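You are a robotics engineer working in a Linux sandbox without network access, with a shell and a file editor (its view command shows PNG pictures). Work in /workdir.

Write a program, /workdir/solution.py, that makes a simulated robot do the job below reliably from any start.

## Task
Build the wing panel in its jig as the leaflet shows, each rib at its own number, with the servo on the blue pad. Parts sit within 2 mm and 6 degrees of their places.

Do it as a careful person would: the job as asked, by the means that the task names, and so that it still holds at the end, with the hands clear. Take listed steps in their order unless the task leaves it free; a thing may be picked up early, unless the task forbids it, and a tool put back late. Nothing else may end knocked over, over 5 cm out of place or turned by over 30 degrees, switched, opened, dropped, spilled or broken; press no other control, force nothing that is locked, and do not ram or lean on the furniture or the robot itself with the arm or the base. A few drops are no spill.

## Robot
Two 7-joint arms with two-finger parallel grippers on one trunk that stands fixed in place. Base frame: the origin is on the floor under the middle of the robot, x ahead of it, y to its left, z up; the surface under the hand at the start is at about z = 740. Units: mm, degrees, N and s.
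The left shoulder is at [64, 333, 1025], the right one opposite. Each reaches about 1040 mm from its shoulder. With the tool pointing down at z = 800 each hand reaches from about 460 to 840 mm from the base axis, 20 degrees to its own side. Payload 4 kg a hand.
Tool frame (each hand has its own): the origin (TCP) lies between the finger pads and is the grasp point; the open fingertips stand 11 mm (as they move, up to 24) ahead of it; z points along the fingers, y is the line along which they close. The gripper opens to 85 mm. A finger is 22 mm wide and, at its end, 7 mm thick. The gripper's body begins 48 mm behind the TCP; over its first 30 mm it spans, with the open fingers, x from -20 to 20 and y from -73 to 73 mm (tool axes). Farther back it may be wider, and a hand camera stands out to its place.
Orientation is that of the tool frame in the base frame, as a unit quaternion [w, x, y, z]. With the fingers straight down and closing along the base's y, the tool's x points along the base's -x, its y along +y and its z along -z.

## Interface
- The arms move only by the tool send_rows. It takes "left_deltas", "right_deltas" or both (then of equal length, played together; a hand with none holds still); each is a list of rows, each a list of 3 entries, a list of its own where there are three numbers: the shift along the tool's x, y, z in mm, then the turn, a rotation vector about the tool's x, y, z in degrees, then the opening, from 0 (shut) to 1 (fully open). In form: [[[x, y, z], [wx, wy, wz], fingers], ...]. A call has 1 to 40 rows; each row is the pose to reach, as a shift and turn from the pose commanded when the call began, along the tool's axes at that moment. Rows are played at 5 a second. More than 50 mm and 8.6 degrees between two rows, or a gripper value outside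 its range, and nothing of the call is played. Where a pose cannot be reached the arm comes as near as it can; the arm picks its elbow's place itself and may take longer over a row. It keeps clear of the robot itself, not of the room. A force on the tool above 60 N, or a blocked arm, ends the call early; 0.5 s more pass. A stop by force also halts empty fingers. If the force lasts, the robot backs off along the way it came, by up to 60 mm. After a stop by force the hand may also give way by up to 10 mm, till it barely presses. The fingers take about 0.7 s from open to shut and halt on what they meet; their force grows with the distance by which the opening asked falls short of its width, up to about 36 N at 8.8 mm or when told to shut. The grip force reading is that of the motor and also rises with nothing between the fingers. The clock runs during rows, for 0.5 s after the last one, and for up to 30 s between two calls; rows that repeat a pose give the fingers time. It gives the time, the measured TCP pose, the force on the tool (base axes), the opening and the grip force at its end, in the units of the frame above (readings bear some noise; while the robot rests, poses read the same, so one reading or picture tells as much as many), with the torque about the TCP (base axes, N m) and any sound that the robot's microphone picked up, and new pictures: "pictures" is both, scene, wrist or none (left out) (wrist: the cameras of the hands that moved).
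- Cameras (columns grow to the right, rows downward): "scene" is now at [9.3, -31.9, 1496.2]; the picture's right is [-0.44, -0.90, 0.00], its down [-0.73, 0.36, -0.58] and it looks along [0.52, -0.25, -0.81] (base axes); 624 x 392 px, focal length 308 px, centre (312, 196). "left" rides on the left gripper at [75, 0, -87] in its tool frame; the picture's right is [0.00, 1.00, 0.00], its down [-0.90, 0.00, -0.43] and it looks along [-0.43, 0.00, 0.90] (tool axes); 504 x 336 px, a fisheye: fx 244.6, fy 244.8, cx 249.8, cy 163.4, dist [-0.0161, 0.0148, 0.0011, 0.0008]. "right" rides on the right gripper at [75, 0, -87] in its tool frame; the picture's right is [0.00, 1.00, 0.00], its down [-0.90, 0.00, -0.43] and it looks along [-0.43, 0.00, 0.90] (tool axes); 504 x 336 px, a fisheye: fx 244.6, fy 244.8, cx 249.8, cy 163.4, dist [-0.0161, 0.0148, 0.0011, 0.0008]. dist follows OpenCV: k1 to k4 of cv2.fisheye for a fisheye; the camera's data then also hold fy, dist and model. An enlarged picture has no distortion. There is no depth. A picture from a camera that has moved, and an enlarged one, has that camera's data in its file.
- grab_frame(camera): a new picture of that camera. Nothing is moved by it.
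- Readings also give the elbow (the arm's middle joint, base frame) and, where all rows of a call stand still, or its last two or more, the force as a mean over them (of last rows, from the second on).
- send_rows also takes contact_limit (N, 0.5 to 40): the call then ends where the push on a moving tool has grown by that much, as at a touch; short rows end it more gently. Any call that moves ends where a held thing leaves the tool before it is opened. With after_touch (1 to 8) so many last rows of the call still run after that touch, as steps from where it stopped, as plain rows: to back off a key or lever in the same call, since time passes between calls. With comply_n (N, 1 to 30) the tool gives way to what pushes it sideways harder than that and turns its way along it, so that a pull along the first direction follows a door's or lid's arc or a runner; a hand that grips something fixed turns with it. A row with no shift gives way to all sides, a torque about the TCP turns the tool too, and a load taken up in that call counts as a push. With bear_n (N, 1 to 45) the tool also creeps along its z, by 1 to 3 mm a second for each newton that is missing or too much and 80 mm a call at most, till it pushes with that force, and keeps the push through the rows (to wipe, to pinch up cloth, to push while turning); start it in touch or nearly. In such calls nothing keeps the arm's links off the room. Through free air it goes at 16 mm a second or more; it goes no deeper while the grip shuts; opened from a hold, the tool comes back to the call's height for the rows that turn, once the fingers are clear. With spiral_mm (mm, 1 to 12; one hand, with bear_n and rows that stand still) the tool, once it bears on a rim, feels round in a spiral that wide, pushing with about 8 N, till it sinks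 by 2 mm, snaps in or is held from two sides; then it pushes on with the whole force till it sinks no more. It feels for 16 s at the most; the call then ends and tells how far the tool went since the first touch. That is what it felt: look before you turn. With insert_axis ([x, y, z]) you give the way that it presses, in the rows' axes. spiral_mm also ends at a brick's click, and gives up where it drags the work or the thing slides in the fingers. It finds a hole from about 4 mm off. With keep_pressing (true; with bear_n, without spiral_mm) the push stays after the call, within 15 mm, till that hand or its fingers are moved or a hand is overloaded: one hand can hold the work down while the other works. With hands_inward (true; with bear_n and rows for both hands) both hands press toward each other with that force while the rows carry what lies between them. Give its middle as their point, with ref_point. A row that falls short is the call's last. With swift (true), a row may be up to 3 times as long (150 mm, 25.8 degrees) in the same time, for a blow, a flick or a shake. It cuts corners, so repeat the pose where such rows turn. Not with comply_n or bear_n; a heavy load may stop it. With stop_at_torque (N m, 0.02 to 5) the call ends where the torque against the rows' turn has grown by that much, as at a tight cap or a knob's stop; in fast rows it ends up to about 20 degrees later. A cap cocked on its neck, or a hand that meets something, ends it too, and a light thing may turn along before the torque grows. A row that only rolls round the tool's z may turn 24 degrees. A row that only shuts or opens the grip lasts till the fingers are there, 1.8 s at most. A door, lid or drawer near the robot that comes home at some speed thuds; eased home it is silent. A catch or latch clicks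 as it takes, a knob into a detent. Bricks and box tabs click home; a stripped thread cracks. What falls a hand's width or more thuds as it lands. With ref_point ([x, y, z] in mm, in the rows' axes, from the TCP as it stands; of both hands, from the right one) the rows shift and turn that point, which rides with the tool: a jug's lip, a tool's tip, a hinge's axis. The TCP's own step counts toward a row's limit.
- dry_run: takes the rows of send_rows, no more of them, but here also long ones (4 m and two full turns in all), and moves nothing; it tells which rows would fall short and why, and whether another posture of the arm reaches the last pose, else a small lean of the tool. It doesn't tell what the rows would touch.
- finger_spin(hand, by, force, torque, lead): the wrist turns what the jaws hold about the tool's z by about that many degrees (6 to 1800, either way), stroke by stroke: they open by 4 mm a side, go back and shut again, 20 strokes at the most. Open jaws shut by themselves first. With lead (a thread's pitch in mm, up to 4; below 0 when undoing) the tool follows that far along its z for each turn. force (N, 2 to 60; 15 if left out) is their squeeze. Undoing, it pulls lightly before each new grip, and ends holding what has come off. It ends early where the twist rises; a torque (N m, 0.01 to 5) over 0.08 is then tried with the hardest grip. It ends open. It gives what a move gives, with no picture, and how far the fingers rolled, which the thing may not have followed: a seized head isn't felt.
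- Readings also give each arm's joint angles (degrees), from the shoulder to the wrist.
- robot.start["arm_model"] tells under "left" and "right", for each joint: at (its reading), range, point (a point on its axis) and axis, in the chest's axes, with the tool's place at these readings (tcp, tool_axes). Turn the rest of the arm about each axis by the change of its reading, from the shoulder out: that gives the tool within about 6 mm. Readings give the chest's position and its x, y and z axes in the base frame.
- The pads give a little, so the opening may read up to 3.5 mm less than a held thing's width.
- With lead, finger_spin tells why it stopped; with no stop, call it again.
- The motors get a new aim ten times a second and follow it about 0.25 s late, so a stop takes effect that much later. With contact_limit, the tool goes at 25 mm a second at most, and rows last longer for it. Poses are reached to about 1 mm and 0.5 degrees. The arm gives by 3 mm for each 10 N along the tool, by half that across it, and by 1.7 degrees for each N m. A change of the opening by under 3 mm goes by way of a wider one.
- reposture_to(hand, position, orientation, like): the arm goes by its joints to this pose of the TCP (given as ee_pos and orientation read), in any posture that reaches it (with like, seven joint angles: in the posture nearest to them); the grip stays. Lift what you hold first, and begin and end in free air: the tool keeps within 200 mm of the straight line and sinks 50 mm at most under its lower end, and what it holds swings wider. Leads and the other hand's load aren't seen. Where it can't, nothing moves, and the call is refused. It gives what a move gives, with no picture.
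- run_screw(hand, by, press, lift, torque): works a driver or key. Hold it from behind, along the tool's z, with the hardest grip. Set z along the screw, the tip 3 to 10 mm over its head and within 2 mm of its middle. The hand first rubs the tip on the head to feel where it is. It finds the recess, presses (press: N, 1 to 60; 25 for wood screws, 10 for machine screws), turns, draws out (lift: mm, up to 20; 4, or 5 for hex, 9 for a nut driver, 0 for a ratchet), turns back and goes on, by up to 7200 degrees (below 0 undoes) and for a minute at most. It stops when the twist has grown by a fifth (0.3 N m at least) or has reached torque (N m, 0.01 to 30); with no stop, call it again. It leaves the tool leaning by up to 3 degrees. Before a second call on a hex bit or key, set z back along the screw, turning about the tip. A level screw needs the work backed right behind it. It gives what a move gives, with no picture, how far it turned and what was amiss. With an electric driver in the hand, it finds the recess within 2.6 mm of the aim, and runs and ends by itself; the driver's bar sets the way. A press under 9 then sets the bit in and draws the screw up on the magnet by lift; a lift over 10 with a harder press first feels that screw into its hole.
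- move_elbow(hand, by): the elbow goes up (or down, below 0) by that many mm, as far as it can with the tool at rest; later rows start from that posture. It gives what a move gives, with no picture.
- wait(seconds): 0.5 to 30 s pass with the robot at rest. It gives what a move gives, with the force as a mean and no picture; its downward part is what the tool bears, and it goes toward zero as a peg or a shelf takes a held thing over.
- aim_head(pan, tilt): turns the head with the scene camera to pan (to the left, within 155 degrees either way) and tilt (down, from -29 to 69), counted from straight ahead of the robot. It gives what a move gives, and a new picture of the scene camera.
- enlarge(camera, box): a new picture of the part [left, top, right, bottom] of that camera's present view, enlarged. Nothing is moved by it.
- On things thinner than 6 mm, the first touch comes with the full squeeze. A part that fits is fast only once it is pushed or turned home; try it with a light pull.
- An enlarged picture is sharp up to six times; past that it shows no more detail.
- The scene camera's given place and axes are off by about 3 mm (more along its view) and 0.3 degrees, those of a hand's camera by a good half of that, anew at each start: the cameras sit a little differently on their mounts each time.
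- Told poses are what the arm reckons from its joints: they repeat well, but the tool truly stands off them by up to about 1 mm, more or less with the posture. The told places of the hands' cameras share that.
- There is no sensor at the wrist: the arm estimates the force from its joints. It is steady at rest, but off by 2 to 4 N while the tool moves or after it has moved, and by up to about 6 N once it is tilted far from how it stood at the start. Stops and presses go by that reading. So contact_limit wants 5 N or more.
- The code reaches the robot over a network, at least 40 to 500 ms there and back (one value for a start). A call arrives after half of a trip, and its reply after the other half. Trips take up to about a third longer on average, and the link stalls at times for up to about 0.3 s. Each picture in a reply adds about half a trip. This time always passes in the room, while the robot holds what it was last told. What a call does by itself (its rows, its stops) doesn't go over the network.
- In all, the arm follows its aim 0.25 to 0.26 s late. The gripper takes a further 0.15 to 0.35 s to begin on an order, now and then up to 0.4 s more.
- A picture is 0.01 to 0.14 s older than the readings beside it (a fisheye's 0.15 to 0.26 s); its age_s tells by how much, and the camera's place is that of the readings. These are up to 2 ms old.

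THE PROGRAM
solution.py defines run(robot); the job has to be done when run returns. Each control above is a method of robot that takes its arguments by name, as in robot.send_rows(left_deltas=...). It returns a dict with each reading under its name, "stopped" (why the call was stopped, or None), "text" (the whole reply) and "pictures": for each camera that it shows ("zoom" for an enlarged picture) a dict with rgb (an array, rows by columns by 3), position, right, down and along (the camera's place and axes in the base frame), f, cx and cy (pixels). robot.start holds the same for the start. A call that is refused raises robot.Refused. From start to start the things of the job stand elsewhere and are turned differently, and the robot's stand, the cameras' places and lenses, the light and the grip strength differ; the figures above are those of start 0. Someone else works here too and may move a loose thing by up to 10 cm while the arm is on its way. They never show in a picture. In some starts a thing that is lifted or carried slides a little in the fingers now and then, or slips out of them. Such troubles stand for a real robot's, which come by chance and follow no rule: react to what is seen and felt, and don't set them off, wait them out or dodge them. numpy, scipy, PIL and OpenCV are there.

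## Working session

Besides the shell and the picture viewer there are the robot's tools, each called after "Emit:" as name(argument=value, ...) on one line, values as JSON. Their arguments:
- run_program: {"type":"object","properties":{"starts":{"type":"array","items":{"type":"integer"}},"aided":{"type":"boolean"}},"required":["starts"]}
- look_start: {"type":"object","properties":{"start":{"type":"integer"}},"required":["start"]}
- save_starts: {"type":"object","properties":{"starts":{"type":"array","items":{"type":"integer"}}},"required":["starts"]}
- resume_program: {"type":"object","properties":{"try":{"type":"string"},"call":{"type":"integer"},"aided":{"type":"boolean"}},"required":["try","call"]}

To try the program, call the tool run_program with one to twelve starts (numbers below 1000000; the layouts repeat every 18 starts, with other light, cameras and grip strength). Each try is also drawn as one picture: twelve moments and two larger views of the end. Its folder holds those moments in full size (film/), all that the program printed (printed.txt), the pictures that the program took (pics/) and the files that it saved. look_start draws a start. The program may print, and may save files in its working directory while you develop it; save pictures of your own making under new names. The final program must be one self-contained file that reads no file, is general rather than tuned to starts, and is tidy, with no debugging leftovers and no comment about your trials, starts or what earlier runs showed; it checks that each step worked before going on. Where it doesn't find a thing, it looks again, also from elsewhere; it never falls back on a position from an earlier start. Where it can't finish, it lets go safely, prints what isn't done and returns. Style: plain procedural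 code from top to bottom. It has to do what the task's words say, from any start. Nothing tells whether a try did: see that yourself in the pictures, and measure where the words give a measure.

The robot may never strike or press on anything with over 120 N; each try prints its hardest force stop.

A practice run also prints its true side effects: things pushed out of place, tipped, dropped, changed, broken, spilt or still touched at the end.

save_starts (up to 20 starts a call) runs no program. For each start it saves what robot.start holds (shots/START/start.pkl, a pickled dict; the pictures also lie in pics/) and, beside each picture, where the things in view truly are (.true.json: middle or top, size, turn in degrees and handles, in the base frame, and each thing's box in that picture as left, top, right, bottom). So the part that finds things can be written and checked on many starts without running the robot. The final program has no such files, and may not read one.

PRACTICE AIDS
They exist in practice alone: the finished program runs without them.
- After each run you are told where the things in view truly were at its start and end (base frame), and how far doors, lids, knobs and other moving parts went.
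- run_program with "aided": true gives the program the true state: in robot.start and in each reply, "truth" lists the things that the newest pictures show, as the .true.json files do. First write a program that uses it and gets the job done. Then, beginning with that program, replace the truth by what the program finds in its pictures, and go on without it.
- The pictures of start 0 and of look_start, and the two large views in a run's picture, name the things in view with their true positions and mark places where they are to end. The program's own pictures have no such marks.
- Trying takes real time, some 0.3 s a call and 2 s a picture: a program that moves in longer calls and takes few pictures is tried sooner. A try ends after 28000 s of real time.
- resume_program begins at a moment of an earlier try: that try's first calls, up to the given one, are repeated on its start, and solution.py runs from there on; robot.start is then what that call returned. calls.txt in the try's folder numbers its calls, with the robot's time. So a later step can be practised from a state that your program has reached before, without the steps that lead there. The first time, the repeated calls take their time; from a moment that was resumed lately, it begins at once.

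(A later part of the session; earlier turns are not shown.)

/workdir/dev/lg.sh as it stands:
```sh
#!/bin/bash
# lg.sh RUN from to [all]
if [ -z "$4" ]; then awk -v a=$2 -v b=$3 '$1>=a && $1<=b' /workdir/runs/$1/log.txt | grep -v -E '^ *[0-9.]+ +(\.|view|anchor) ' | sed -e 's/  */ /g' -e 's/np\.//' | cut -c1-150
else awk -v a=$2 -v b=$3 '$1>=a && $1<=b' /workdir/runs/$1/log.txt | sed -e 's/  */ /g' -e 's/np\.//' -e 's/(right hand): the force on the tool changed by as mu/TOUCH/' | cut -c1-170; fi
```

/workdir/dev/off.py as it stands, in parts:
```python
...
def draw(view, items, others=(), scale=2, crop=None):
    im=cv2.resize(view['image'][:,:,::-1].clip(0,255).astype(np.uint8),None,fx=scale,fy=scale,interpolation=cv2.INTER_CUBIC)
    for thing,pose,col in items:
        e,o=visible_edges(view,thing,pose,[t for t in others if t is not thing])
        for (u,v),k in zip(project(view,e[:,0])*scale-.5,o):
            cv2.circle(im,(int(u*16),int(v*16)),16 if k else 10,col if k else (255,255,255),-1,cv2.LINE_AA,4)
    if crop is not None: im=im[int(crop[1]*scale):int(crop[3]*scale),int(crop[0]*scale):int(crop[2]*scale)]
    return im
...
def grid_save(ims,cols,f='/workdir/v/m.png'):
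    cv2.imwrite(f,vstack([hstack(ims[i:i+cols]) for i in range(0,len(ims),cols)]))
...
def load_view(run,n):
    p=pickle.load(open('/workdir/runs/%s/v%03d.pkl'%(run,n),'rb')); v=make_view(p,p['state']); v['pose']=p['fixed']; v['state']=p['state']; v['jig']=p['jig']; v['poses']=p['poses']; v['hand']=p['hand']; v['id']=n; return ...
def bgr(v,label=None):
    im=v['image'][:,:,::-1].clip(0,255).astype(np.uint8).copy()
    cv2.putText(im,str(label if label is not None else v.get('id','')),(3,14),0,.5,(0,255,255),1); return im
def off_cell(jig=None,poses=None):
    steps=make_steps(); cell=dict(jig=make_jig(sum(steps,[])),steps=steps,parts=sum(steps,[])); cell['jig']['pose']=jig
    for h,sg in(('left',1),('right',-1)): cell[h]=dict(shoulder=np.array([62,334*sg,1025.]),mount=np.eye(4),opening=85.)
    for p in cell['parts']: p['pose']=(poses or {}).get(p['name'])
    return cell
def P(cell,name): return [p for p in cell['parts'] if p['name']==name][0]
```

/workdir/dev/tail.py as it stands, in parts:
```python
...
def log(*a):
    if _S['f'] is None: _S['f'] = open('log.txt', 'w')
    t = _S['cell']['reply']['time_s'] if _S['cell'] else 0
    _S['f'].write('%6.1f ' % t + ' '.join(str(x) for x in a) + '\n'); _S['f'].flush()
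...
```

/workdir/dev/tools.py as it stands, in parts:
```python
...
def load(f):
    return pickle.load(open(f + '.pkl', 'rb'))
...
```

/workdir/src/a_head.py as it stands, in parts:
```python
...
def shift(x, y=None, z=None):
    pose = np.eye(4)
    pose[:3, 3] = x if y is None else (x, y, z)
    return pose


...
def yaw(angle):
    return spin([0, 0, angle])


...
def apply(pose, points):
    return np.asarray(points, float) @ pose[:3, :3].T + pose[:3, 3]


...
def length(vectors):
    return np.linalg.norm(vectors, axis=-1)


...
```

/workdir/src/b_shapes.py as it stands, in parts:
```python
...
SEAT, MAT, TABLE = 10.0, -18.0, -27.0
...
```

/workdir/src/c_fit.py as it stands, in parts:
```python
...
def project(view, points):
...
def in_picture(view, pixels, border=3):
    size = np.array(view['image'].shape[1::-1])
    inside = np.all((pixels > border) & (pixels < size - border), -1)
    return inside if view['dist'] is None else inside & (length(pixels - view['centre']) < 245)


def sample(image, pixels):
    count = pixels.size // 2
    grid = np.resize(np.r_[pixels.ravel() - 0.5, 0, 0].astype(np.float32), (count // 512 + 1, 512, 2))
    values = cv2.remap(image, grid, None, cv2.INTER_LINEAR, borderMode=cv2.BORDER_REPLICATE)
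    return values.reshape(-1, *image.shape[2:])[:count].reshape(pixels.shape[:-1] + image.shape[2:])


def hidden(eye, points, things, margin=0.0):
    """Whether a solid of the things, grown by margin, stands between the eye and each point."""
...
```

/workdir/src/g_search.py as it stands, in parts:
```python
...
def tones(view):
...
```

```bash
cd /workdir; dev/lg.sh 014_start1 60 250 | grep -v "confirm.*True" | head -40; echo; grep -n "===== front" runs/014_start1/log.txt | head -1; awk '/===== carbon/{f=1} f' runs/014_start1/log.txt | grep -v -E '^ *[0-9.]+ +(\.|view|anchor) ' | sed -e 's/  */ /g' -e 's/np\.//' | cut -c1-130 | grep -v "confirm rib" | head -60
```

```text
 75.2 match ['dark comb'] 7 -> dark comb 0.67 0.67 [-171.7 -259.7 -15.7] y89.0 p-0.4 r-133
 96.3 match ['dark comb'] 1 -> dark comb 0.48 0.51 [-173.1 -260.2 -17.8] y89.5 p-0.8 r46
 96.3 SEARCHED dark comb True [-173.1 -260.2 -17.8] y89.5 p-0.8 r46
 96.3 SEARCH servo
 112.8 match ['servo'] 1 -> servo 0.85 0.85 [-122.5 147.9 -11. ] y35.6 p0.9 r-0
 124.5 match ['servo'] 1 -> servo 0.80 0.80 [-122.1 147.6 -11.6] y35.6 p-0.6 r-0
 124.5 SEARCHED servo True [-122.1 147.6 -11.6] y35.6 p-0.6 r-0
 124.5 SEARCH carbon spar
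 147.0 match ['carbon spar'] 5 -> carbon spar 0.75 0.75 [ -15.3 -365.1 -14.1] y-175.1 p0.1 r-0
 158.0 match ['carbon spar'] 1 -> carbon spar 0.77 0.77 [ -17.9 -365.6 -14.3] y-175.0 p-0.1 r-1
 158.0 SEARCHED carbon spar True [ -17.9 -365.6 -14.3] y-175.0 p-0.1 r-1
 158.0 SEARCH front stringer
 180.4 match ['front stringer'] 3 -> front stringer 0.78 0.78 [ 130. -496.1 -23.7] y177.5 p-0.0 r4
 196.4 match ['front stringer'] 1 -> front stringer 0.79 0.79 [ 128.8 -496.8 -24.4] y177.6 p-0.1 r-8
 196.4 SEARCHED front stringer True [ 128.8 -496.8 -24.4] y177.6 p-0.1 r-8
 196.4 ===== dark comb
 211.8 confirm dark comb False 0.37 441 None
 211.8 SEARCH dark comb
 226.2 match ['dark comb'] 4 -> dark comb 0.47 0.48 [-171.3 -218.7 2.2] y-91.1 p2.9 r157
 249.1 match ['dark comb'] 1 -> dark comb 0.46 0.46 [-172.4 -222.6 -6. ] y-90.6 p1.2 r-26
 249.1 SEARCHED dark comb True [-172.4 -222.6 -6. ] y-90.6 p1.2 r-26
 249.1 grasp dark comb ('cost 2.9 open 22.1 w 5.0', False_, array([-9.5, -0. , -4.2]), 'h-90 s1')

875:1054.8 ===== front stringer
1004.7 ===== carbon spar
1022.3 confirm carbon spar True 0.84 355 [ -17.9 -366.1 -14.9] y-175.0 p0.0 r0
1022.3 grasp carbon spar ('cost 0.9 open 17.0 w 5.0', True_, array([-19. , 0. , -3.2]), 'h5 s0')
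1046.1 held r 0.84 128 err [-0.52 -0.82 14.62 -0.16 0.18 0.04] tip [-19.7 -0.1 -2. ]
1047.9 held r 0.84 126 err [-0.13 -0.33 8.17 -0.15 0.15 0.11] tip [-19.8 -0.1 -2. ]
1050.8 held r 0.85 113 err [ 0.35 0.32 -0.43 -0.04 -0.03 0.07] tip [-19.6 0.1 -2.2]
1050.8 LOWER carbon spar True
1054.8 confirm carbon spar True 0.81 277 [ 0.5 0.5 28.2] y-89.9 p0.0 r0
1054.8 SEAT carbon spar True [ 0.54 0.48 -0.32 -0.03 -0.49 0.11] True
1054.8 INSTALLED carbon spar True
1054.8 ===== front stringer
1072.9 confirm front stringer True 0.87 360 [ 129.1 -496.9 -24. ] y177.6 p0.1 r-8
1072.9 grasp front stringer ('cost 2.9 open 16.5 w 4.0', True_, array([19. , -0. , -1.2]), 'h178 s10')
1094.8 SETBACK in haul it slipped out of the fingers
1094.8 SEARCH front stringer
1111.4 confirm rear stringer True 0.83 419 [ 20. -421.2 -3.1] y-0.1 p-0.1 r-13
1111.4 match ['front stringer'] 5 -> front stringer 0.83 0.83 [ 29.9 -317.9 2.2] y95.9 p0.2 r5
1123.4 match ['front stringer'] 1 -> front stringer 0.80 0.80 [ 30.1 -319.6 1.8] y95.9 p0.3 r3
1123.4 SEARCHED front stringer True [ 30.1 -319.6 1.8] y95.9 p0.3 r3
1123.4 grasp front stringer ('cost 1.0 open 16.2 w 4.0', False_, array([-19. , 0. , -3.2]), 'h-84 s0')
1149.5 held r 0.88 127 err [ 0.83 0.38 19.41 -0.48 0.14 0.26] tip [-18.5 -0.1 -2.1]
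1151.4 held r 0.85 125 err [ 0.02 -0.42 9.04 0.1 -0.12 -0. ] tip [-18.6 0. -2.1]
1153.0 held r 0.85 124 err [ 0.64 0.44 8.96 0.2 -0.16 -0.05] tip [-18.8 -0.2 -2. ]
1155.3 held r 0.87 125 err [ 0.64 0.4 8.15 0.31 -0.27 -0.03] tip [-18.5 0. -2.1]
1155.3 LOWER front stringer False
1158.3 held r 0.86 124 err [-0.63 0.11 8.23 0.04 0.08 -0.01] tip [-18.6 -0.3 -2. ]
1160.5 held r 0.86 126 err [-0.42 0.59 7.92 0.23 -0.04 -0. ] tip [-18.4 -0. -2.3]
1160.5 LOWER front stringer False
1163.5 held r 0.87 124 err [ 0.05 -0.02 8.32 -0.06 0.07 -0.03] tip [-18.6 -0.2 -2.4]
1166.4 held r 0.57 122 err [-0.67 0.34 3.95 0.57 0.13 -0.62] tip [-18.4 -0.1 -4. ]
1166.4 LOWER front stringer False
1169.1 held r 0.81 124 err [-0.42 -0.07 7.51 1.9 -0.19 -0.31] tip [-18.1 0.4 -3.7]
1170.7 held r 0.87 122 err [ 0.5 -1.3 7.52 0.52 -0.01 0.16] tip [-18.7 0.1 -3.2]
1172.3 held r 0.86 122 err [-0.08 -0.49 7.82 0.18 0.17 0.72] tip [-18.7 0. -2.9]
1174.9 held r 0.83 120 err [-1.28 -0.55 4.07 1.79 -0.26 -0.14] tip [-18.8 0.4 -3.7]
1174.9 LOWER front stringer False
1177.9 held r 0.86 120 err [ 0.68 -0.25 7.72 0.33 0.07 0.14] tip [-18.4 0.2 -3.3]
1179.4 held r 0.87 121 err [ 0.9 -0.11 7.55 0.48 0.03 0.21] tip [-18.3 0.1 -3.1]
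1181.0 held r 0.87 120 err [ 0.85 -0.35 8.25 0.08 0.28 0.3 ] tip [-18.2 -0.1 -3.1]
1183.7 held r 0.86 121 err [-1.03 -0.78 3.44 2.07 0.21 -0.91] tip [-18.7 0.1 -3.9]
1183.7 LOWER front stringer False
1186.6 held r 0.87 117 err [ 0.9 0.04 8.35 -0. -0.24 0.33] tip [-18.2 0.2 -3.8]
1188.2 held r 0.88 116 err [ 0.69 0.17 7.84 0.11 -0.33 0.47] tip [-18.2 0.1 -3.7]
1189.8 held r 0.87 116 err [ 0.79 0.18 8.14 -0.23 -0.06 0.54] tip [-18.1 -0. -3.4]
1192.7 held r 0.57 114 err [-1.12 -0.27 4.07 0.26 0. -0.19] tip [-18.9 -0.1 -5. ]
1192.7 LOWER front stringer False
1194.3 SETBACK in seat it does not go in
1226.5 confirm front stringer True 0.86 360 [ 1.2 -459.7 -24.4] y-179.5 p0.0 r10
1226.5 grasp front stringer ('cost 1.2 open 16.7 w 4.0', True_, array([-19. , 0. , -2.7]), 'h1 s0')
1240.8 SETBACK in take the fingers met something
1255.5 confirm front stringer True 0.86 360 [ 0.9 -460.1 -23.5] y-179.5 p0.0 r14
1255.5 grasp front stringer ('cost 1.3 open 16.8 w 4.0', True_, array([-19. , 0. , -3.5]), 'h1 s0')
1270.0 SETBACK in take the fingers met something
1284.8 confirm front stringer True 0.87 360 [ 1.2 -459.6 -25.1] y-179.5 p0.0 r14
1284.8 grasp front stringer ('cost 1.3 open 16.9 w 4.0', True_, array([-19., 0., -2.]), 'h1 s0')
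1299.0 SETBACK in take the fingers met something
1299.0 INSTALLED front stringer False
```

```bash
cd /workdir; dev/lg.sh 014_start1 1140 1215 all | grep -v "view\|held" | cut -c1-150 | head -42
```

```text
1144.3 . r 22 [-22.8 19. 66.6] h90 s0 res [ 0.2 -0.1 0.2 -0. 0.1 -0.3] F [1.3, 1.2, -1.3] gap 3.9 
1145.3 . r 2 [-22.8 19. 66.6] h90 s0 res [0.6 0.1 0.5 0.1 0.1 0.2] F [2.0, 1.7, 0.0] gap 3.9 
1149.5 . l 18 [-150. 251.6 96.6] h-90 s50 res [-0.8 -0.3 1.4 0. 0. -0.2] F [0.9, 0.5, 0.2] gap 85.3 
1151.4 . r 4 [-22.9 18.3 56.4] h90 s1 res [ 0.1 -0.4 0.7 0.1 -0.1 -0.2] F [0.7, 1.8, 0.3] gap 3.9 
1153.0 . r 3 [-22.8 18.3 56.4] h90 s1 res [ 0.4 0.6 0.6 0.1 -0.1 -0. ] F [1.2, 1.1, -0.4] gap 3.9 
1155.3 . r 10 [-23. 18.6 42.4] h90 s0 res [ 0.8 0.1 13.7 0.1 -0.2 -0.1] F [0.0, 1.6, 3.1] gap 3.9 row 6 TOUCHc
1155.3 LOWER front stringer False
1157.1 . r 4 [-21.9 18.4 61.5] h90 s0 res [-0.1 -0.6 -0.6 -0.1 0.3 0.1] F [0.6, 2.4, -1.0] gap 3.9 
1158.3 . r 3 [-22.7 18.4 56.4] h90 s0 res [-0.9 0.2 -0.2 0.1 0.1 0.1] F [-0.5, 1.8, 0.7] gap 3.9 
1160.5 . r 10 [-23.1 18.5 42.4] h90 s0 res [-0.1 0.4 13.3 -0. 0. -0. ] F [-0.4, 0.3, 2.2] gap 3.9 row 6 TOUCHc
1160.5 LOWER front stringer False
1162.3 . r 4 [-22.8 18.7 61. ] h90 s0 res [-0.6 -0.6 -1.2 -0.1 0.2 -0.1] F [1.5, 1.3, -1.4] gap 3.9 
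1163.5 . r 3 [-22.4 18.7 56.2] h90 s0 res [-0.4 -0.2 -0.3 -0.1 0.1 -0.1] F [1.2, 2.0, 0.7] gap 3.9 
1166.4 . r 10 [-22.5 19. 42. ] h90 s0 res [-0.7 -0.2 8.1 0. 0.1 -0.4] F [1.0, 1.1, 2.4] gap 3.9 row 9 TOUCHc
1166.4 LOWER front stringer False
1167.9 . r 3 [-23.1 18.8 54. ] h89 s1 res [ 0.9 0.4 -0.7 -0.3 -0.2 0.4] F [1.2, 1.6, -0.5] gap 3.9 
1169.1 . r 3 [-23.1 18.2 54.5] h90 s1 res [ 0.4 0. -0.1 0.2 -0.2 0.3] F [1.9, 0.8, -0.6] gap 3.9 
1170.7 . r 3 [-22.6 18.6 54.8] h91 s2 res [ 0.6 -0.3 -0.3 0. 0. 0.1] F [-0.2, 0.5, -1.1] gap 3.9 
1172.3 . r 3 [-22.9 19.4 55.3] h90 s3 res [-0. -0.1 -0.4 -0. 0.2 0.5] F [0.7, 1.4, -1.1] gap 3.9 
1174.9 . r 10 [-23. 19.5 41.4] h90 s3 res [-0.6 0. 9.5 -0.1 -0.2 0.1] F [-0.1, 1.0, 2.0] gap 3.9 row 8 TOUCHc
1174.9 LOWER front stringer False
1176.7 . r 4 [-23.2 20.4 55.6] h91 s5 res [ 1.1 -0.5 -0.7 0.1 0.3 -0.1] F [0.5, 1.9, 0.2] gap 3.9 
1177.9 . r 3 [-21.9 20.2 54.7] h90 s5 res [ 0.1 -0.1 -0.3 0.1 0.1 -0.1] F [0.2, 2.8, 0.0] gap 3.9 
1179.4 . r 3 [-22.1 20. 55.1] h90 s5 res [ 0.4 0.1 -0.6 0.3 0.1 0.1] F [-0.1, 2.1, 0.0] gap 3.9 
1181.0 . r 3 [-22.2 19.9 55.3] h90 s5 res [ 0.4 0.1 -0.2 -0. 0.3 0.1] F [1.0, 1.2, -1.0] gap 3.9 
1183.7 . r 10 [-22.3 19.9 41.2] h90 s5 res [-0.8 0.2 8.9 0.2 0.2 -0.6] F [-1.2, 0.6, 2.3] gap 3.9 row 8 TOUCHc
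1183.7 LOWER front stringer False
1185.4 . r 4 [-22.9 21.4 54.7] h90 s7 res [ 1.1 -0.8 -0.4 -0.2 -0.1 0.7] F [1.2, 0.8, -0.1] gap 3.9 
1186.6 . r 3 [-22.8 22.2 54.4] h90 s7 res [ 1.1 -0.8 -0.1 -0.2 -0.2 0.3] F [-0.1, 0.1, 0.3] gap 3.9 
1188.2 . r 3 [-22.7 21.8 54.5] h90 s7 res [ 0.6 -0.4 -0.4 -0.1 -0.3 0.4] F [1.3, 1.8, -0.3] gap 3.9 
1189.8 . r 3 [-22.8 21.8 54.6] h90 s8 res [ 0.9 -0.3 -0.2 -0.2 -0. 0.4] F [1.2, 0.7, 0.0] gap 3.9 
1192.7 . r 10 [-22.9 21.8 40.8] h90 s8 res [-0.8 0.1 8.2 -0.2 -0. -0.1] F [0.0, 0.8, 3.2] gap 3.9 row 10 TOUCH
1192.7 LOWER front stringer False
1194.3 . r 3 [-23.8 22.8 52.8] h90 s8 res [ 0.6 -0.2 -1.7 0.3 -0. 0.1] F [1.9, 1.0, -1.6] gap 3.9 
1194.3 SETBACK in seat it does not go in
1198.5 . l 18 [-97.4 810.1 313.7] h-90 s50 res [ 0.3 0.1 -0.2 -0.2 -0. -0.1] F [0.5, -0.7, 1.1] gap 85.3 
1200.1 . r 4 [-23.6 22.7 64.8] h90 s8 res [ 0.9 0.3 -0.8 0.2 -0. 0.1] F [1.8, 1.2, -2.0] gap 3.9 
1204.2 . r 17 [ 22.3 -460.2 64.4] h0 s8 res [ 2. 0.1 -0.7 -0.2 -0.1 0.1] F [1.0, 1.9, -0.2] gap 3.9 
1206.0 . r 6 [ 22.2 -460.2 7.7] h0 s8 res [-0.2 0.5 -0. -0.1 0.1 0.2] F [0.8, 0.4, -1.4] gap 3.9 
1208.1 . r 10 [ 22.2 -460.2 -12.3] h0 s8 res [-0.7 0.3 11.1 0.3 0.3 0.3] F [1.4, 2.3, 0.5] gap 3.9 row 8 TOUCHc
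1210.1 . r 4 [ 21.6 -459.9 -1.2] h0 s8 res [ 0.7 -0.3 0.1 -0. 0. 0. ] F [0.4, 2.3, -0.4] gap 12.0 
1211.7 . r 5 [ 28.2 -460.6 43.4] h0 s8 res [ 0.7 -0.1 -0.5 -0. 0. 0. ] F [0.1, 2.4, -0.7] gap 12.0 
```

```bash
cd /workdir; dev/lg.sh 014_start1 1072 1156 all | grep "view" | tr '\n' ';' | cut -c1-600; python3 - <<'E'
exec(open('/workdir/dev/off.py').read())
import re
ids=[int(m[2]) for l in open('/workdir/runs/014_start1/log.txt') if (m:=re.match(r'\s*([\d.]+)\s+view (\d+)',l)) and 1096<float(m[1])<1152]
print(ids)
grid_save([bgr(load_view('014_start1',n)) for n in (ids[1],ids[4],ids[-5],ids[-4],ids[-3],ids[-1])],3)
E
```

```text
1072.9 view 265 right ;1079.8 view 266 right ;1099.9 view 267 right ;1103.9 view 268 right ;1107.7 view 269 right ;1111.4 view 270 right ;1119.0 view 271 right ;1119.0 view 272 right zoom;1123.4 view 273 right ;1123.4 view 274 right zoom;1131.2 view 275 right ;1149.5 view 276 left ;1149.5 view 277 right ;1149.5 view 278 left zoom;1151.4 view 279 right ;1151.4 view 280 left zoom;1153.0 view 281 right ;1153.0 view 282 left zoom;1155.3 view 283 right ;1155.3 view 284 left zoom;
[267, 268, 269, 270, 271, 272, 273, 274, 275, 276, 277, 278, 279, 280]
```

View /workdir/v/m.png

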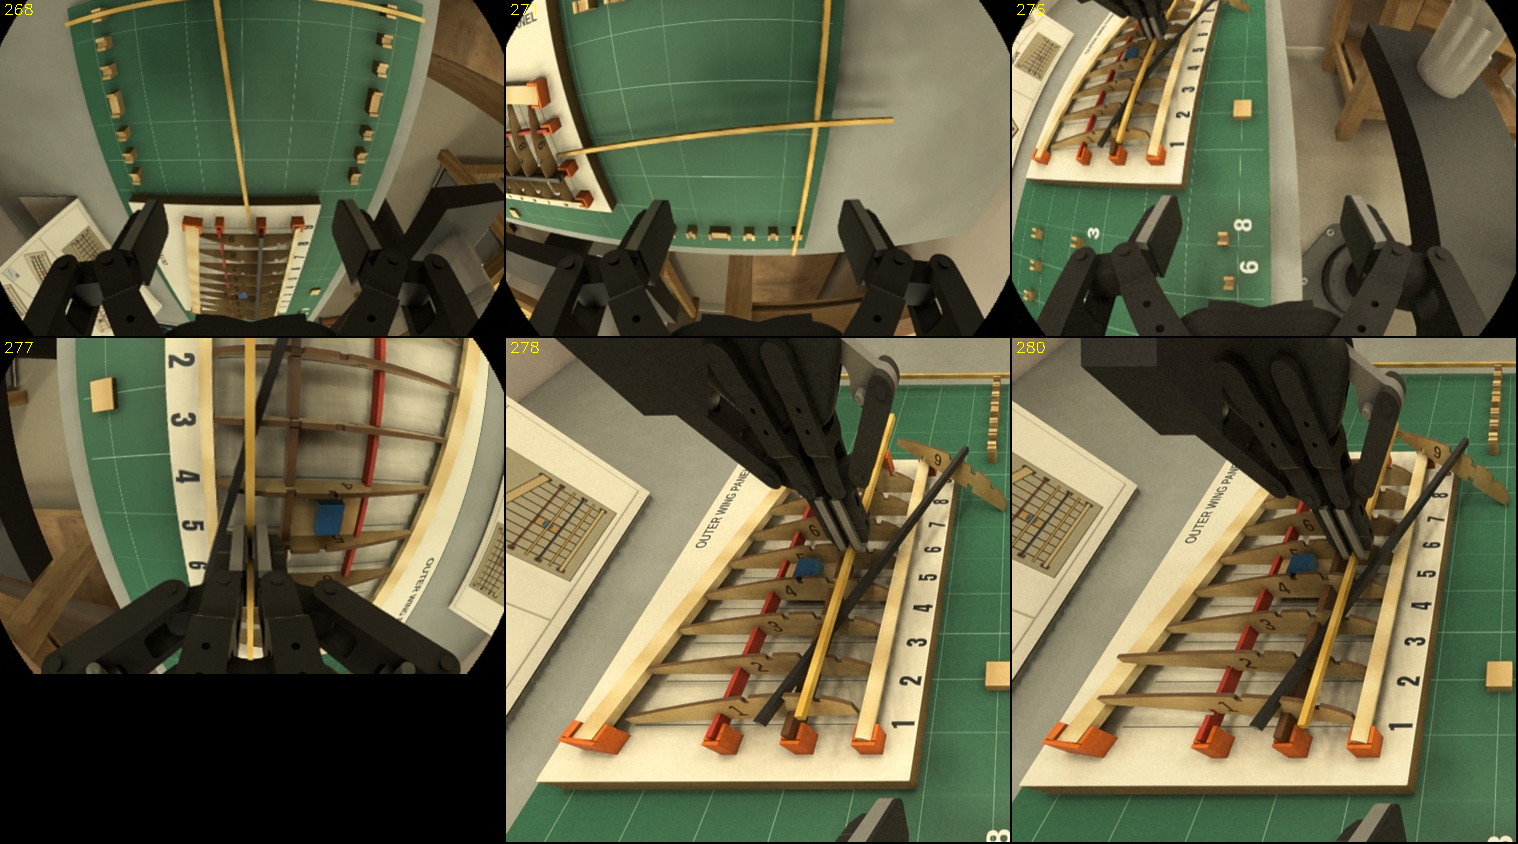

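```bash
cd /workdir; dev/lg.sh 014_start1 1226 1241 all | grep -v "view" | cut -c1-150; echo; awk '/===== rear/{f=1} f' runs/014_start10/log.txt | grep -E "grasp|confirm|TOUCH|force on|SETB|gap [0-3]\.[0-9] " | sed -e 's/  */ /g' -e 's/np\.//' | cut -c1-140 | head -24; echo; dev/lg.sh 014_start12 60 320 | grep -i "red\|SETB"
```

```text
1226.5 . r 3 [ 0.1 -442.3 69.2] h-90 s0 res [-1. -0.5 0.1 -0.2 -0. -0.2] F [0.7, 0.8, 0.4] gap 85.3 
1226.5 anchor 0.00 0
1226.5 confirm front stringer True 0.86 360 [ 1.2 -459.7 -24.4] y-179.5 p0.0 r10
1226.5 grasp front stringer ('cost 1.2 open 16.7 w 4.0', True_, array([-19. , 0. , -2.7]), 'h1 s0')
1228.1 . r 3 [ -0.1 -442.4 94.7] h-90 s0 res [ 0. -0.2 0.4 0. 0.2 0. ] F [1.1, 1.0, -0.5] gap 85.3 
1231.5 . r 14 [ 20.3 -459.6 94.7] h1 s0 res [ 0.2 -0. -0.2 0.3 0.1 -0.1] F [0.5, 0.2, -0.4] gap 17.2 
1232.9 . r 4 [ 20.3 -459.6 41.9] h1 s0 res [ 0. -0. -0.1 0.3 0.1 -0.2] F [0.9, 1.5, -0.8] gap 17.2 
1234.4 . r 4 [ 20.3 -459.7 20.9] h1 s0 res [-0.1 0.1 -0.2 0.2 0.1 0.4] F [0.7, 0.9, -1.1] gap 17.2 
1237.8 . r 14 [ 20.3 -459.7 -7.1] h1 s0 res [-0.5 -0.2 7.3 0.1 0. 0.1] F [0.3, 2.3, 1.2] gap 17.2 row 14 TOUCH
1239.2 . r 4 [ 19.8 -459.9 0.2] h1 s0 res [ 0.3 -0.2 0.1 -0.1 -0. -0.1] F [1.1, 1.3, -0.7] gap 17.2 
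1240.8 . r 5 [ 19.9 -460.1 45.2] h1 s0 res [ 0.1 -0.1 -0. -0.1 -0. -0.1] F [0.4, 0.3, -1.1] gap 17.2 
1240.8 SETBACK in take the fingers met something

1091.6 confirm rear stringer True 0.76 360 [ 57.5 -445. -16.7] y-15.1 p-2.7 r11
1091.6 grasp rear stringer ('cost 1.1 open 16.7 w 4.0', False_, array([19. , 0. , -3.4]), 'h-15 s3')
1106.1 . r 12 [ 76.8 -450.2 2.9] h-15 s3 res [-0.1 -0.2 3.8 0.1 -0.2 -0.1] F [-2.7, -0.5, 4.6] gap 16.8 row 12 (right hand): the force on th
1109.9 SETBACK in take the fingers met something
1122.7 confirm rear stringer True 0.80 360 [ 57.6 -444.9 -16.4] y-15.1 p-2.7 r11
1122.7 grasp rear stringer ('cost 1.1 open 16.7 w 4.0', False_, array([19. , -0. , -3.4]), 'h-15 s3')
1137.3 . r 12 [ 76.8 -450.3 3.3] h-15 s3 res [ 0.3 -0.5 3.4 -0.2 0. -0.2] F [-1.4, 1.3, 3.7] gap 17.2 row 12 (right hand): the force on the 
1141.0 SETBACK in take the fingers met something
1154.2 confirm rear stringer True 0.77 360 [ 57.5 -444.9 -16.4] y-15.1 p-2.7 r11
1154.2 grasp rear stringer ('cost 1.1 open 16.7 w 4.0', False_, array([19. , -0. , -3.4]), 'h-15 s3')
1170.7 . r 4 [ 77.2 -450. 6.6] h-15 s3 res [ 0.3 -2.4 1. -0.6 -0.3 0.1] F [1.7, -3.2, 5.8] gap 0.0 
1175.3 SETBACK in take the fingers missed
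1188.2 confirm rear stringer False 0.37 360 None
1229.5 grasp rear stringer ('cost 1.2 open 16.9 w 4.0', False_, array([19. , -0. , -3.5]), 'h-11 s2')
1245.6 . r 4 [ 78. -448.1 6.6] h-11 s2 res [ 0.5 -0.7 1.6 -0.1 -0.1 0. ] F [0.5, 0.3, 6.6] gap 0.0 
1250.2 SETBACK in take the fingers missed
1263.5 confirm rear stringer True 0.87 360 [ 59. -440.5 -15.9] y-9.6 p-2.9 r13
1263.5 grasp rear stringer ('cost 1.1 open 16.8 w 4.0', True_, array([18.9, -0. , -1.7]), 'h-9 s3')
1278.6 . r 15 [ 78.6 -444.1 1.3] h-10 s3 res [ 0.2 0.3 5.5 -0.2 0. 0.1] F [-1.5, 0.2, 3.3] gap 17.2 row 15 (right hand): the force on the to
1280.9 . r 4 [ 78.9 -443.8 6.9] h-10 s3 res [ 0.6 -0.7 1.4 0. -0. -0. ] F [-0.2, 0.0, 4.9] gap 0.0 
1285.3 SETBACK in take the fingers missed

 74.0 match ['red comb'] 5 -> red comb 0.91 0.91 [ 15.5 -508.7 -19.3] y168.6 p0.3 r-151
 94.5 match ['red comb'] 1 -> red comb 0.51 0.51 [ 17.8 -511.9 -18.7] y169.1 p0.0 r-156
 94.5 SEARCHED red comb True [ 17.8 -511.9 -18.7] y169.1 p0.0 r-156
 159.7 confirm red comb True 0.72 623 [ 19.5 -511.7 -19. ] y169.1 p0.1 r-156
 210.1 ===== red comb
 224.2 confirm red comb True 0.67 425 [ 18.5 -515.1 -23. ] y169.1 p0.1 r-157
 224.2 grasp red comb ('cost 16.7 open 18.3 w 3.0', True_, array([0. , 0. , 4.1]), 'h-11 s0')
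 234.4 SETBACK in pick it has moved
 248.8 confirm red comb True 0.64 413 [ 17.7 -516.2 -27.6] y169.1 p0.0 r-159
 248.8 grasp red comb ('cost 18.2 open 18.0 w 3.0', True_, array([ 0. , 0. , -0.5]), 'h-11 s0')
 257.3 SETBACK in pick it has moved
 271.7 confirm red comb True 0.68 413 [ 17.3 -517.2 -33.1] y169.1 p0.0 r-161
 271.7 grasp red comb None
 271.7 SETBACK in fetch there is no room for the fingers
 289.5 confirm red comb True 0.65 413 [ 17.2 -517.7 -32. ] y169.1 p0.0 r-160
 289.5 grasp red comb None
 289.5 SETBACK in fetch there is no room for the fingers
 307.5 confirm red comb True 0.66 413 [ 17.6 -517.9 -30.7] y169.1 p-0.0 r-160
 307.5 grasp red comb None
 307.5 SETBACK in fetch there is no room for the fingers
 307.5 INSTALLED red comb False
```

```bash
cd /workdir; dev/lg.sh 014_start7 60 1400 | grep -i "trail\|SETB" | grep -v "red"; dev/lg.sh 014_start7 190 290 | grep -B1 "LOWER red" | grep held | head -6
```

```text
 62.3 confirm trailing edge False 0.10 350 None
 62.3 SEARCH trailing edge
 81.9 match ['trailing edge'] 9 -> trailing edge 0.87 0.87 [ 60.5 -497.8 -23.3] y-11.5 p0.2 r172
 110.2 match ['trailing edge'] 1 -> trailing edge 0.79 0.79 [ 60.6 -500.2 -26.2] y-11.7 p-0.1 r172
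 110.2 SEARCHED trailing edge True [ 60.6 -500.2 -26.2] y-11.7 p-0.1 r172
 301.2 SETBACK in seat it does not go in
 436.3 SETBACK in seat it does not go in
 574.2 SETBACK in seat it does not go in
 705.1 SETBACK in seat it does not go in
 865.0 ===== trailing edge
 885.3 confirm trailing edge True 0.85 364 [ 60.2 -499.8 -25.2] y-11.7 p-0.0 r175
 885.3 grasp trailing edge ('cost 17.2 open 30.4 w 18.0', True_, array([ 0.1, -0. , 1.7]), 'h-12 s8')
 903.9 SEAT trailing edge False False False
 930.0 confirm trailing edge True 0.86 364 [ 40.3 -496.2 -25.6] y0.9 p-0.1 r176
 930.0 grasp trailing edge ('cost 17.1 open 30.3 w 18.0', True_, array([-38. , -0. , 2.7]), 'h1 s0')
 952.5 SETBACK in take the fingers missed
 964.6 confirm trailing edge False 0.06 364 None
 964.6 SEARCH trailing edge
 984.0 match ['trailing edge'] 8 -> trailing edge 0.81 0.81 [ 38.7 -465.3 -24.5] y5.7 p0.1 r-172
1012.1 match ['trailing edge'] 1 -> trailing edge 0.77 0.77 [ 38.5 -465.4 -26.2] y-174.3 p-0.0 r172
1012.1 SEARCHED trailing edge True [ 38.5 -465.4 -26.2] y-174.3 p-0.0 r172
1012.1 grasp trailing edge ('cost 16.6 open 30.5 w 18.0', True_, array([9.5, 0. , 2.8]), 'h6 s0')
1035.6 SETBACK in take the fingers missed
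1052.2 confirm trailing edge False 0.31 360 None
1052.2 SEARCH trailing edge
1070.8 match ['trailing edge'] 7 -> trailing edge 0.71 0.71 [ 16.4 -476.6 -25.3] y-174.2 p-0.0 r4
1096.6 match ['trailing edge'] 1 -> trailing edge 0.68 0.68 [ 15. -476.9 -25.5] y-174.2 p-0.1 r171
1096.6 SEARCHED trailing edge True [ 15. -476.9 -25.5] y-174.2 p-0.1 r171
1096.6 grasp trailing edge ('cost 16.4 open 30.6 w 18.0', True_, array([-0. , -0. , 3.5]), 'h6 s0')
1116.1 SEAT trailing edge False False False
1142.0 confirm trailing edge True 0.75 364 [ 19.9 -472.5 -25.3] y-180.0 p0.0 r172
1142.0 grasp trailing edge ('cost 16.2 open 30.5 w 18.0', True_, array([ 0. , -0. , 3.5]), 'h-0 s0')
1160.3 SEAT trailing edge False False False
1173.6 INSTALLED trailing edge False
 253.8 held r 0.80 184 err [ 0.59 0.16 2.83 0.33 -0.3 -0.15] tip [ 8.5 -0.5 -3.8]
 261.9 held r 0.81 179 err [ 0.3 0.2 0.53 -0.3 -0.11 0.04] tip [ 9. -0.3 -4.1]
 270.1 held r 0.81 179 err [ 0.62 0.08 0.43 -0.36 -0.04 -0.1 ] tip [ 8.8 -0.7 -4. ]
 282.5 held r 0.82 180 err [-0.63 0.01 3.58 -1.18 0.04 -0.23] tip [ 8.9 -0.1 -4.2]
```

```bash
cd /workdir; dev/lg.sh 014_start12 60 95 all | grep -v "anchor" | cut -c1-70 | grep -B1 view | grep -v '^--' | tr '\n' ';' | cut -c1-1200; cat > /tmp/a.py <<'E'
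exec(open('/workdir/dev/off.py').read())
R='014_start12'
vs=[load_view(R,n) for n in (10,12,13,14,15,16)]
cell=off_cell(vs[0]['jig'],vs[-1]['poses']); s=P(cell,'red comb'); J=cell['jig']['pose']
T=shift(441,-847,744.5)@yaw(169)
grid_save([draw(v,[(s,T,(0,255,0))],scale=1) for v in vs],3)
E
python3 /tmp/a.py
```

```text
 62.7 . r 19 [ -6.6 -292.1 139. ] h180 s10 res [ 0.4 -0. -0.4 -0.3 0.1; 62.7 view 9 right ; 66.6 . r 16 [ 19.9 -318.6 139. ] h-90 s10 res [-0.3 0.4 0.1 0.1 -0. -; 66.6 view 10 right ; 70.3 . r 15 [ 20.2 -292.1 141.4] h-0 s0 res [ 0.1 0.4 -0.2 -0.1 0. 0.; 70.3 view 11 right ; 74.0 . r 15 [ 19.9 -265.5 139.1] h90 s10 res [ 0.2 0.7 0.9 -0.1 -0.3 ; 74.0 view 12 right ; 84.3 . r 3 [ 81.1 -501. 83. ] h60 s20 res [ 0.3 0.1 -0.3 0.1 -0.1 0.1; 84.3 view 13 right ; 84.3 view 14 right zoom; 94.5 . r 3 [ -54.8 -513. 83.5] h-135 s20 res [ 0. 0. 0.2 -0.1 -0.1 -0; 94.5 view 15 right ; 94.5 view 16 right zoom;
```

View /workdir/v/m.png

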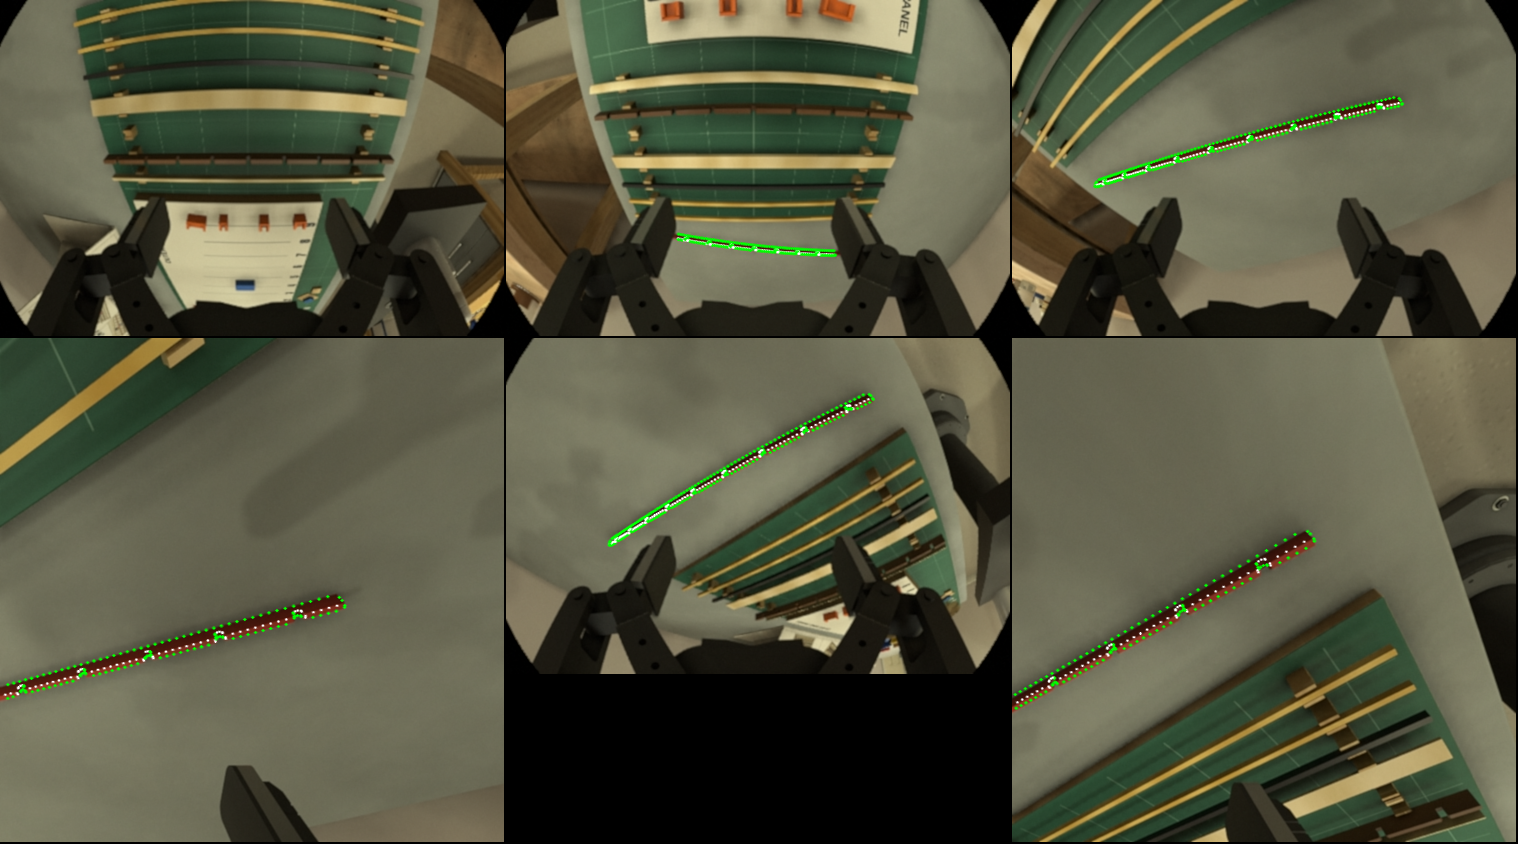

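```bash
cd /workdir; dev/lg.sh 014_start1 250 345 | grep -v "confirm [^d]" | head -14; for s in 0 2 6 13 17; do echo "-- $s"; grep -E "SETBACK|confirm.*False|SEARCHED" runs/014_start$s/log.txt | sed -e 's/  */ /g' | cut -c1-100; done; cat > /tmp/a.py <<'E'
exec(open('/workdir/dev/off.py').read())
R='014_start1'
vs=[load_view(R,n) for n in (9,10,11,13,15,16)]
cell=off_cell(vs[0]['jig'],vs[-1]['poses']); s=P(cell,'dark comb'); J=cell['jig']['pose']
T=shift(344,-496,746.5)@yaw(89)
grid_save([draw(v,[(s,T,(0,255,0))],scale=1)[:336] for v in vs],3)
E
python3 /tmp/a.py
```

```text
 255.4 SETBACK in pick it has moved
 266.5 confirm dark comb False 0.43 450 None
 266.5 SEARCH dark comb
 284.7 match ['dark comb'] 13 -> dark comb 0.47 0.50 [-171.1 -184.3 -3.3] y-89.2 p6.5 r177
 318.3 match ['dark comb'] 1 -> dark comb 0.37 0.38 [-172. -186.4 -3.7] y-89.5 p2.9 r-10
 336.9 match ['dark comb'] 4 -> dark comb 0.82 0.82 [-175.3 -165.2 -19.8] y-90.9 p0.0 r-1
-- 0
 111.9 SEARCHED servo True [-126.3 143.7 -11.8] y23.0 p-0.7 r-0
 204.0 SETBACK in haul it slipped out of the fingers
 244.7 SEARCHED red comb True [ 22.4 -262.2 -13.1] y-8.2 p0.1 r-0
-- 2
 60.9 confirm front stringer False 0.38 332 None
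 101.9 SEARCHED servo True [-120.4 59.7 -12.1] y14.3 p0.3 r-0
 144.3 SEARCHED front stringer True [ 47.9 -526.1 -24.6] y0.6 p0.0 r9
 500.9 SETBACK in haul it slipped out of the fingers
 571.8 SEARCHED rib 3 True [101. 264.3 0.4] y0.3 p-0.1 r0
 641.0 SETBACK in haul it slipped out of the fingers
 676.8 SEARCHED rib 4 True [101.6 344.5 1.5] y0.0 p0.0 r-0
 896.9 SETBACK in haul it slipped out of the fingers
 939.2 SEARCHED rib 8 True [-81.8 244. 0.9] y-0.1 p0.0 r0
-- 6
 60.8 confirm rear stringer False 0.29 348 None
 101.7 SEARCHED servo True [-153.2 66.1 -11.5] y96.5 p-0.3 r-0
 146.0 SEARCHED rear stringer True [ 49. -499.9 -19.4] y-23.0 p-1.6 r82
-- 13
 67.8 confirm rear stringer False 0.28 348 None
 115.2 SEARCHED servo True [-152.8 144.8 -11.3] y63.9 p-0.0 r-0
 161.6 SEARCHED rear stringer True [ 53.7 -499.7 -24.5] y-176.1 p-0.0 r-9
-- 17
 59.2 confirm carbon spar False 0.12 348 None
 59.2 confirm front stringer False 0.36 332 None
 96.8 SEARCHED servo True [-123.7 78. -6.1] y166.7 p2.8 r-12
 134.6 SEARCHED carbon spar True [ 109.3 -388.8 -14.3] y-170.5 p-0.0 r-1
 170.3 SEARCHED front stringer True [ 22. -540.9 -24.3] y158.0 p0.0 r1
```

View /workdir/v/m.png

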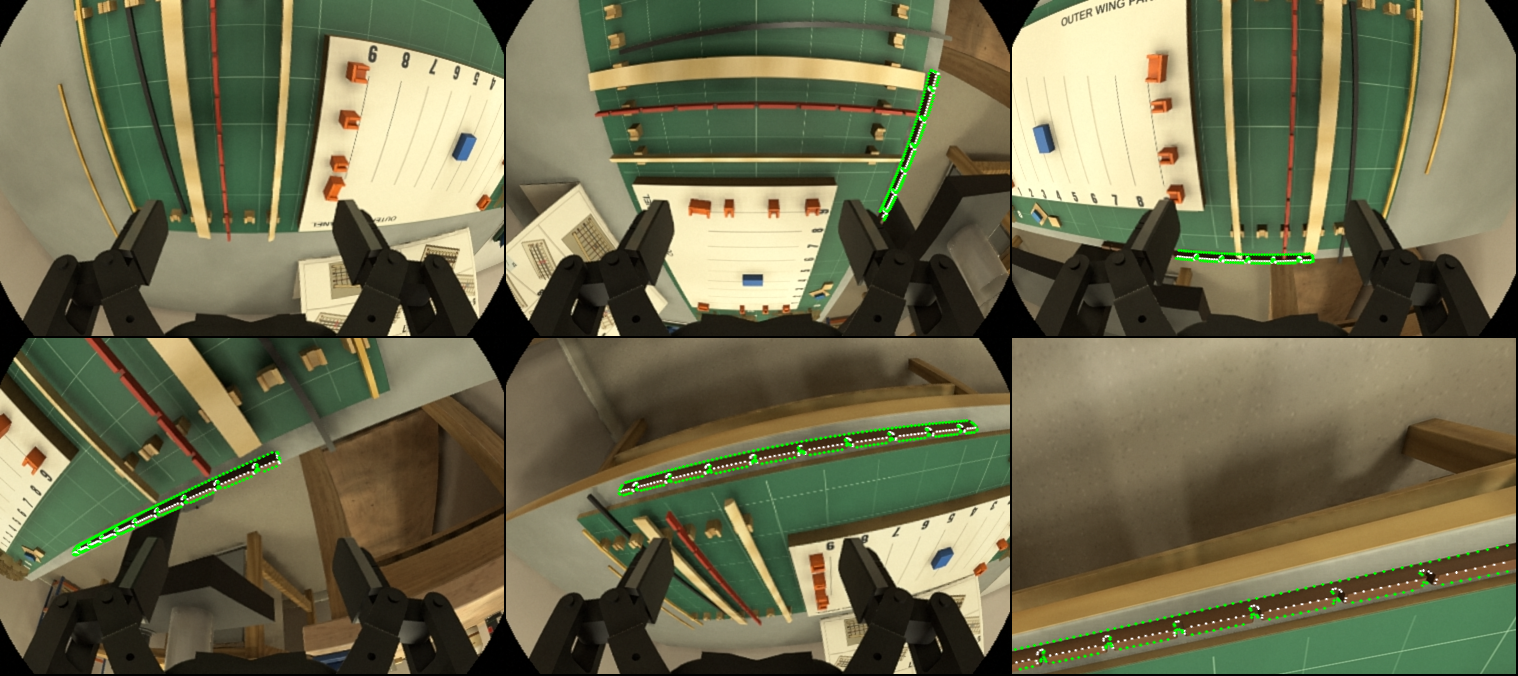

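```bash
cd /workdir; cat > /tmp/a.py <<'E'
exec(open('/workdir/dev/off.py').read())
import re
for R in ('014_start1','014_start10','014_start12','014_start6'):
    vs=[load_view(R,n) for n in range(5,30)]; vs=[v for v in vs if v['dist'] is not None and v['hand']=='right']
    cell=off_cell(vs[0]['jig'],vs[0]['poses']); J=cell['jig']['pose']
    out=[]
    for nm,pts,way,nrm in (('y-',[(x,-435,MAT) for x in range(-140,190,6)],(3,0,0),(0,-1,0)),('y+',[(x,435,MAT) for x in range(-140,190,6)],(3,0,0),(0,1,0)),('x-',[(-160,y,MAT) for y in range(-420,420,6)],(0,3,0),(-1,0,0)),('x+',[(200,y,MAT) for y in range(-420,420,6)],(0,3,0),(1,0,0))):
        pts=np.array(pts,float); offs=np.arange(-12,12.1,.5); prof=np.zeros(len(offs)); cnt=0
        for v in vs:
            if tones(v) is None: continue
            Pw=apply(J,pts[:,None]+offs[:,None]*np.array(nrm)); px=project(v,Pw)
            ok=in_picture(v,px).all(1)&~hidden(v['pose'][:3,3],Pw[:,24],v['hands'],3)&(length(Pw[:,24]-v['pose'][:3,3])<330)
            t=sample(tones(v),px[ok])[...,0]; prof+=(t<0.2).sum(0); cnt+=ok.sum()
        prof/=max(cnt,1); h=(prof[:6].mean()+prof[-6:].mean())/2
        out.append((nm,cnt,float(offs[np.argmax(prof<h)])))
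    print(R,out)
import json
for s in (4,5,8,9,11,14,15,16):
    f=glob.glob('/workdir/shots/%d/pics/*scene.true.json'%s)
    if not f: continue
    d=json.load(open(f[0])); d=d['things'] if isinstance(d,dict) and 'things' in d else d
    if s==4: print(str(d)[:300])
    print(s,[(t['name'][:6],np.round(t['middle']).tolist(),t.get('turn_deg',t.get('turn'))) for t in d if 'rib' not in t['name'] and t['middle'][2]<760])
st=pickle.load(open('/workdir/shots/4/start.pkl','rb')); print(st['arm_model']['left']['range'])
E
python3 /tmp/a.py
```

```text
014_start1 [('y-', np.int64(371), 4.0), ('y+', np.int64(47), 6.5), ('x-', np.int64(705), -0.5), ('x+', np.int64(262), -1.5)]
014_start10 [('y-', np.int64(417), 5.0), ('y+', np.int64(51), 5.0), ('x-', np.int64(689), -0.5), ('x+', np.int64(268), -0.5)]
014_start12 [('y-', np.int64(474), 5.0), ('y+', np.int64(53), 5.5), ('x-', np.int64(605), -1.0), ('x+', np.int64(219), -1.5)]
014_start6 [('y-', np.int64(409), 4.5), ('y+', np.int64(54), 5.0), ('x-', np.int64(692), 0.0), ('x+', np.int64(279), -0.5)]
[{'name': 'leading edge strip', 'centre': [490.0, -512.0, 765.0], 'size': [344.0, 8.0, 9.0], 'yaw': -180.0, 'tilt': 0, 'foot_top_z': [761.0, 770.0], 'box': [349, 120, 410, 193]}, {'name': 'dark comb spar', 'centre': [490.0, -543.0, 767.0], 'size': [344.0, 5.0, 13.0], 'yaw': -180.0, 'tilt': 0, 'foot_Traceback (most recent call last):
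  File "/tmp/a.py", line 23, in <module>
    print(s,[(t['name'][:6],np.round(t['middle']).tolist(),t.get('turn_deg',t.get('turn'))) for t in d if 'rib' not in t['name'] and t['middle'][2]<760])
                                                                                                                                     ~^^^^^^^^^^
KeyError: 'middle'
```

```bash
cd /workdir; python3 - <<'E'
import json,glob,pickle,numpy as np
for s in range(18):
    f=glob.glob('/workdir/shots/%d/pics/*.true.json'%s)
    if not f: continue
    seen={}
    for g in f:
        for t in json.load(open(g)): seen[(t['name'],tuple(t['centre']))]=t
    print(s,[(t['name'][:6],[int(x) for x in t['centre']],int(t['yaw']),t['tilt']) for t in seen.values() if 'rib' not in t['name'] and t['centre'][2]<760])
st=pickle.load(open('/workdir/shots/4/start.pkl','rb')); print(st['arm_model']['left']['range'])
E
ls shots | tr '\n' ' '
```

```text
0 1 10 11 12 13 14 15 16 17 2 3 4 5 6 7 8 9 Traceback (most recent call last):
  File "<stdin>", line 7, in <module>
TypeError: string indices must be integers, not 'str'
```

```bash
cd /workdir; python3 - <<'E'
import json,glob,pickle,numpy as np
for s in range(18):
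    f=glob.glob('/workdir/shots/%d/pics/*.true.json'%s)
    seen={}
    for g in f:
        for t in json.load(open(g))['things']: seen[(t['name'],tuple(t['centre']))]=t
    o=[(t['name'][:6],[int(x) for x in t['centre']],int(t['yaw']),t['tilt']) for t in seen.values() if 'rib' not in t['name'] and t['centre'][2]<760]
    if s in (5,8,9,11,14,15,16): print(s,o)
st=pickle.load(open('/workdir/shots/4/start.pkl','rb')); print(st['arm_model']['left']['range'])
E
```

```text
5 [('spruce', [670, -885, 742], -7, 0)]
8 [('carbon', [734, -755, 751], 159, 0), ('spruce', [684, -774, 750], 167, 11), ('spruce', [663, -778, 750], -13, 10)]
9 [('spruce', [506, -707, 751], -12, 0), ('spruce', [537, -810, 742], 162, 0)]
11 [('spruce', [443, -813, 742], 24, 0), ('spruce', [483, -823, 742], -155, 0)]
14 [('dark c', [486, -718, 747], -6, 0)]
15 [('spruce', [647, -809, 742], -7, 0)]
16 [('dark c', [633, -757, 747], 15, 0)]
[[-175.0, 175.0], [-126.0, 126.0], [-175.0, 175.0], [2.0, 145.0], [-175.0, 175.0], [-117.0, 117.0], [-175.0, 175.0]]
```

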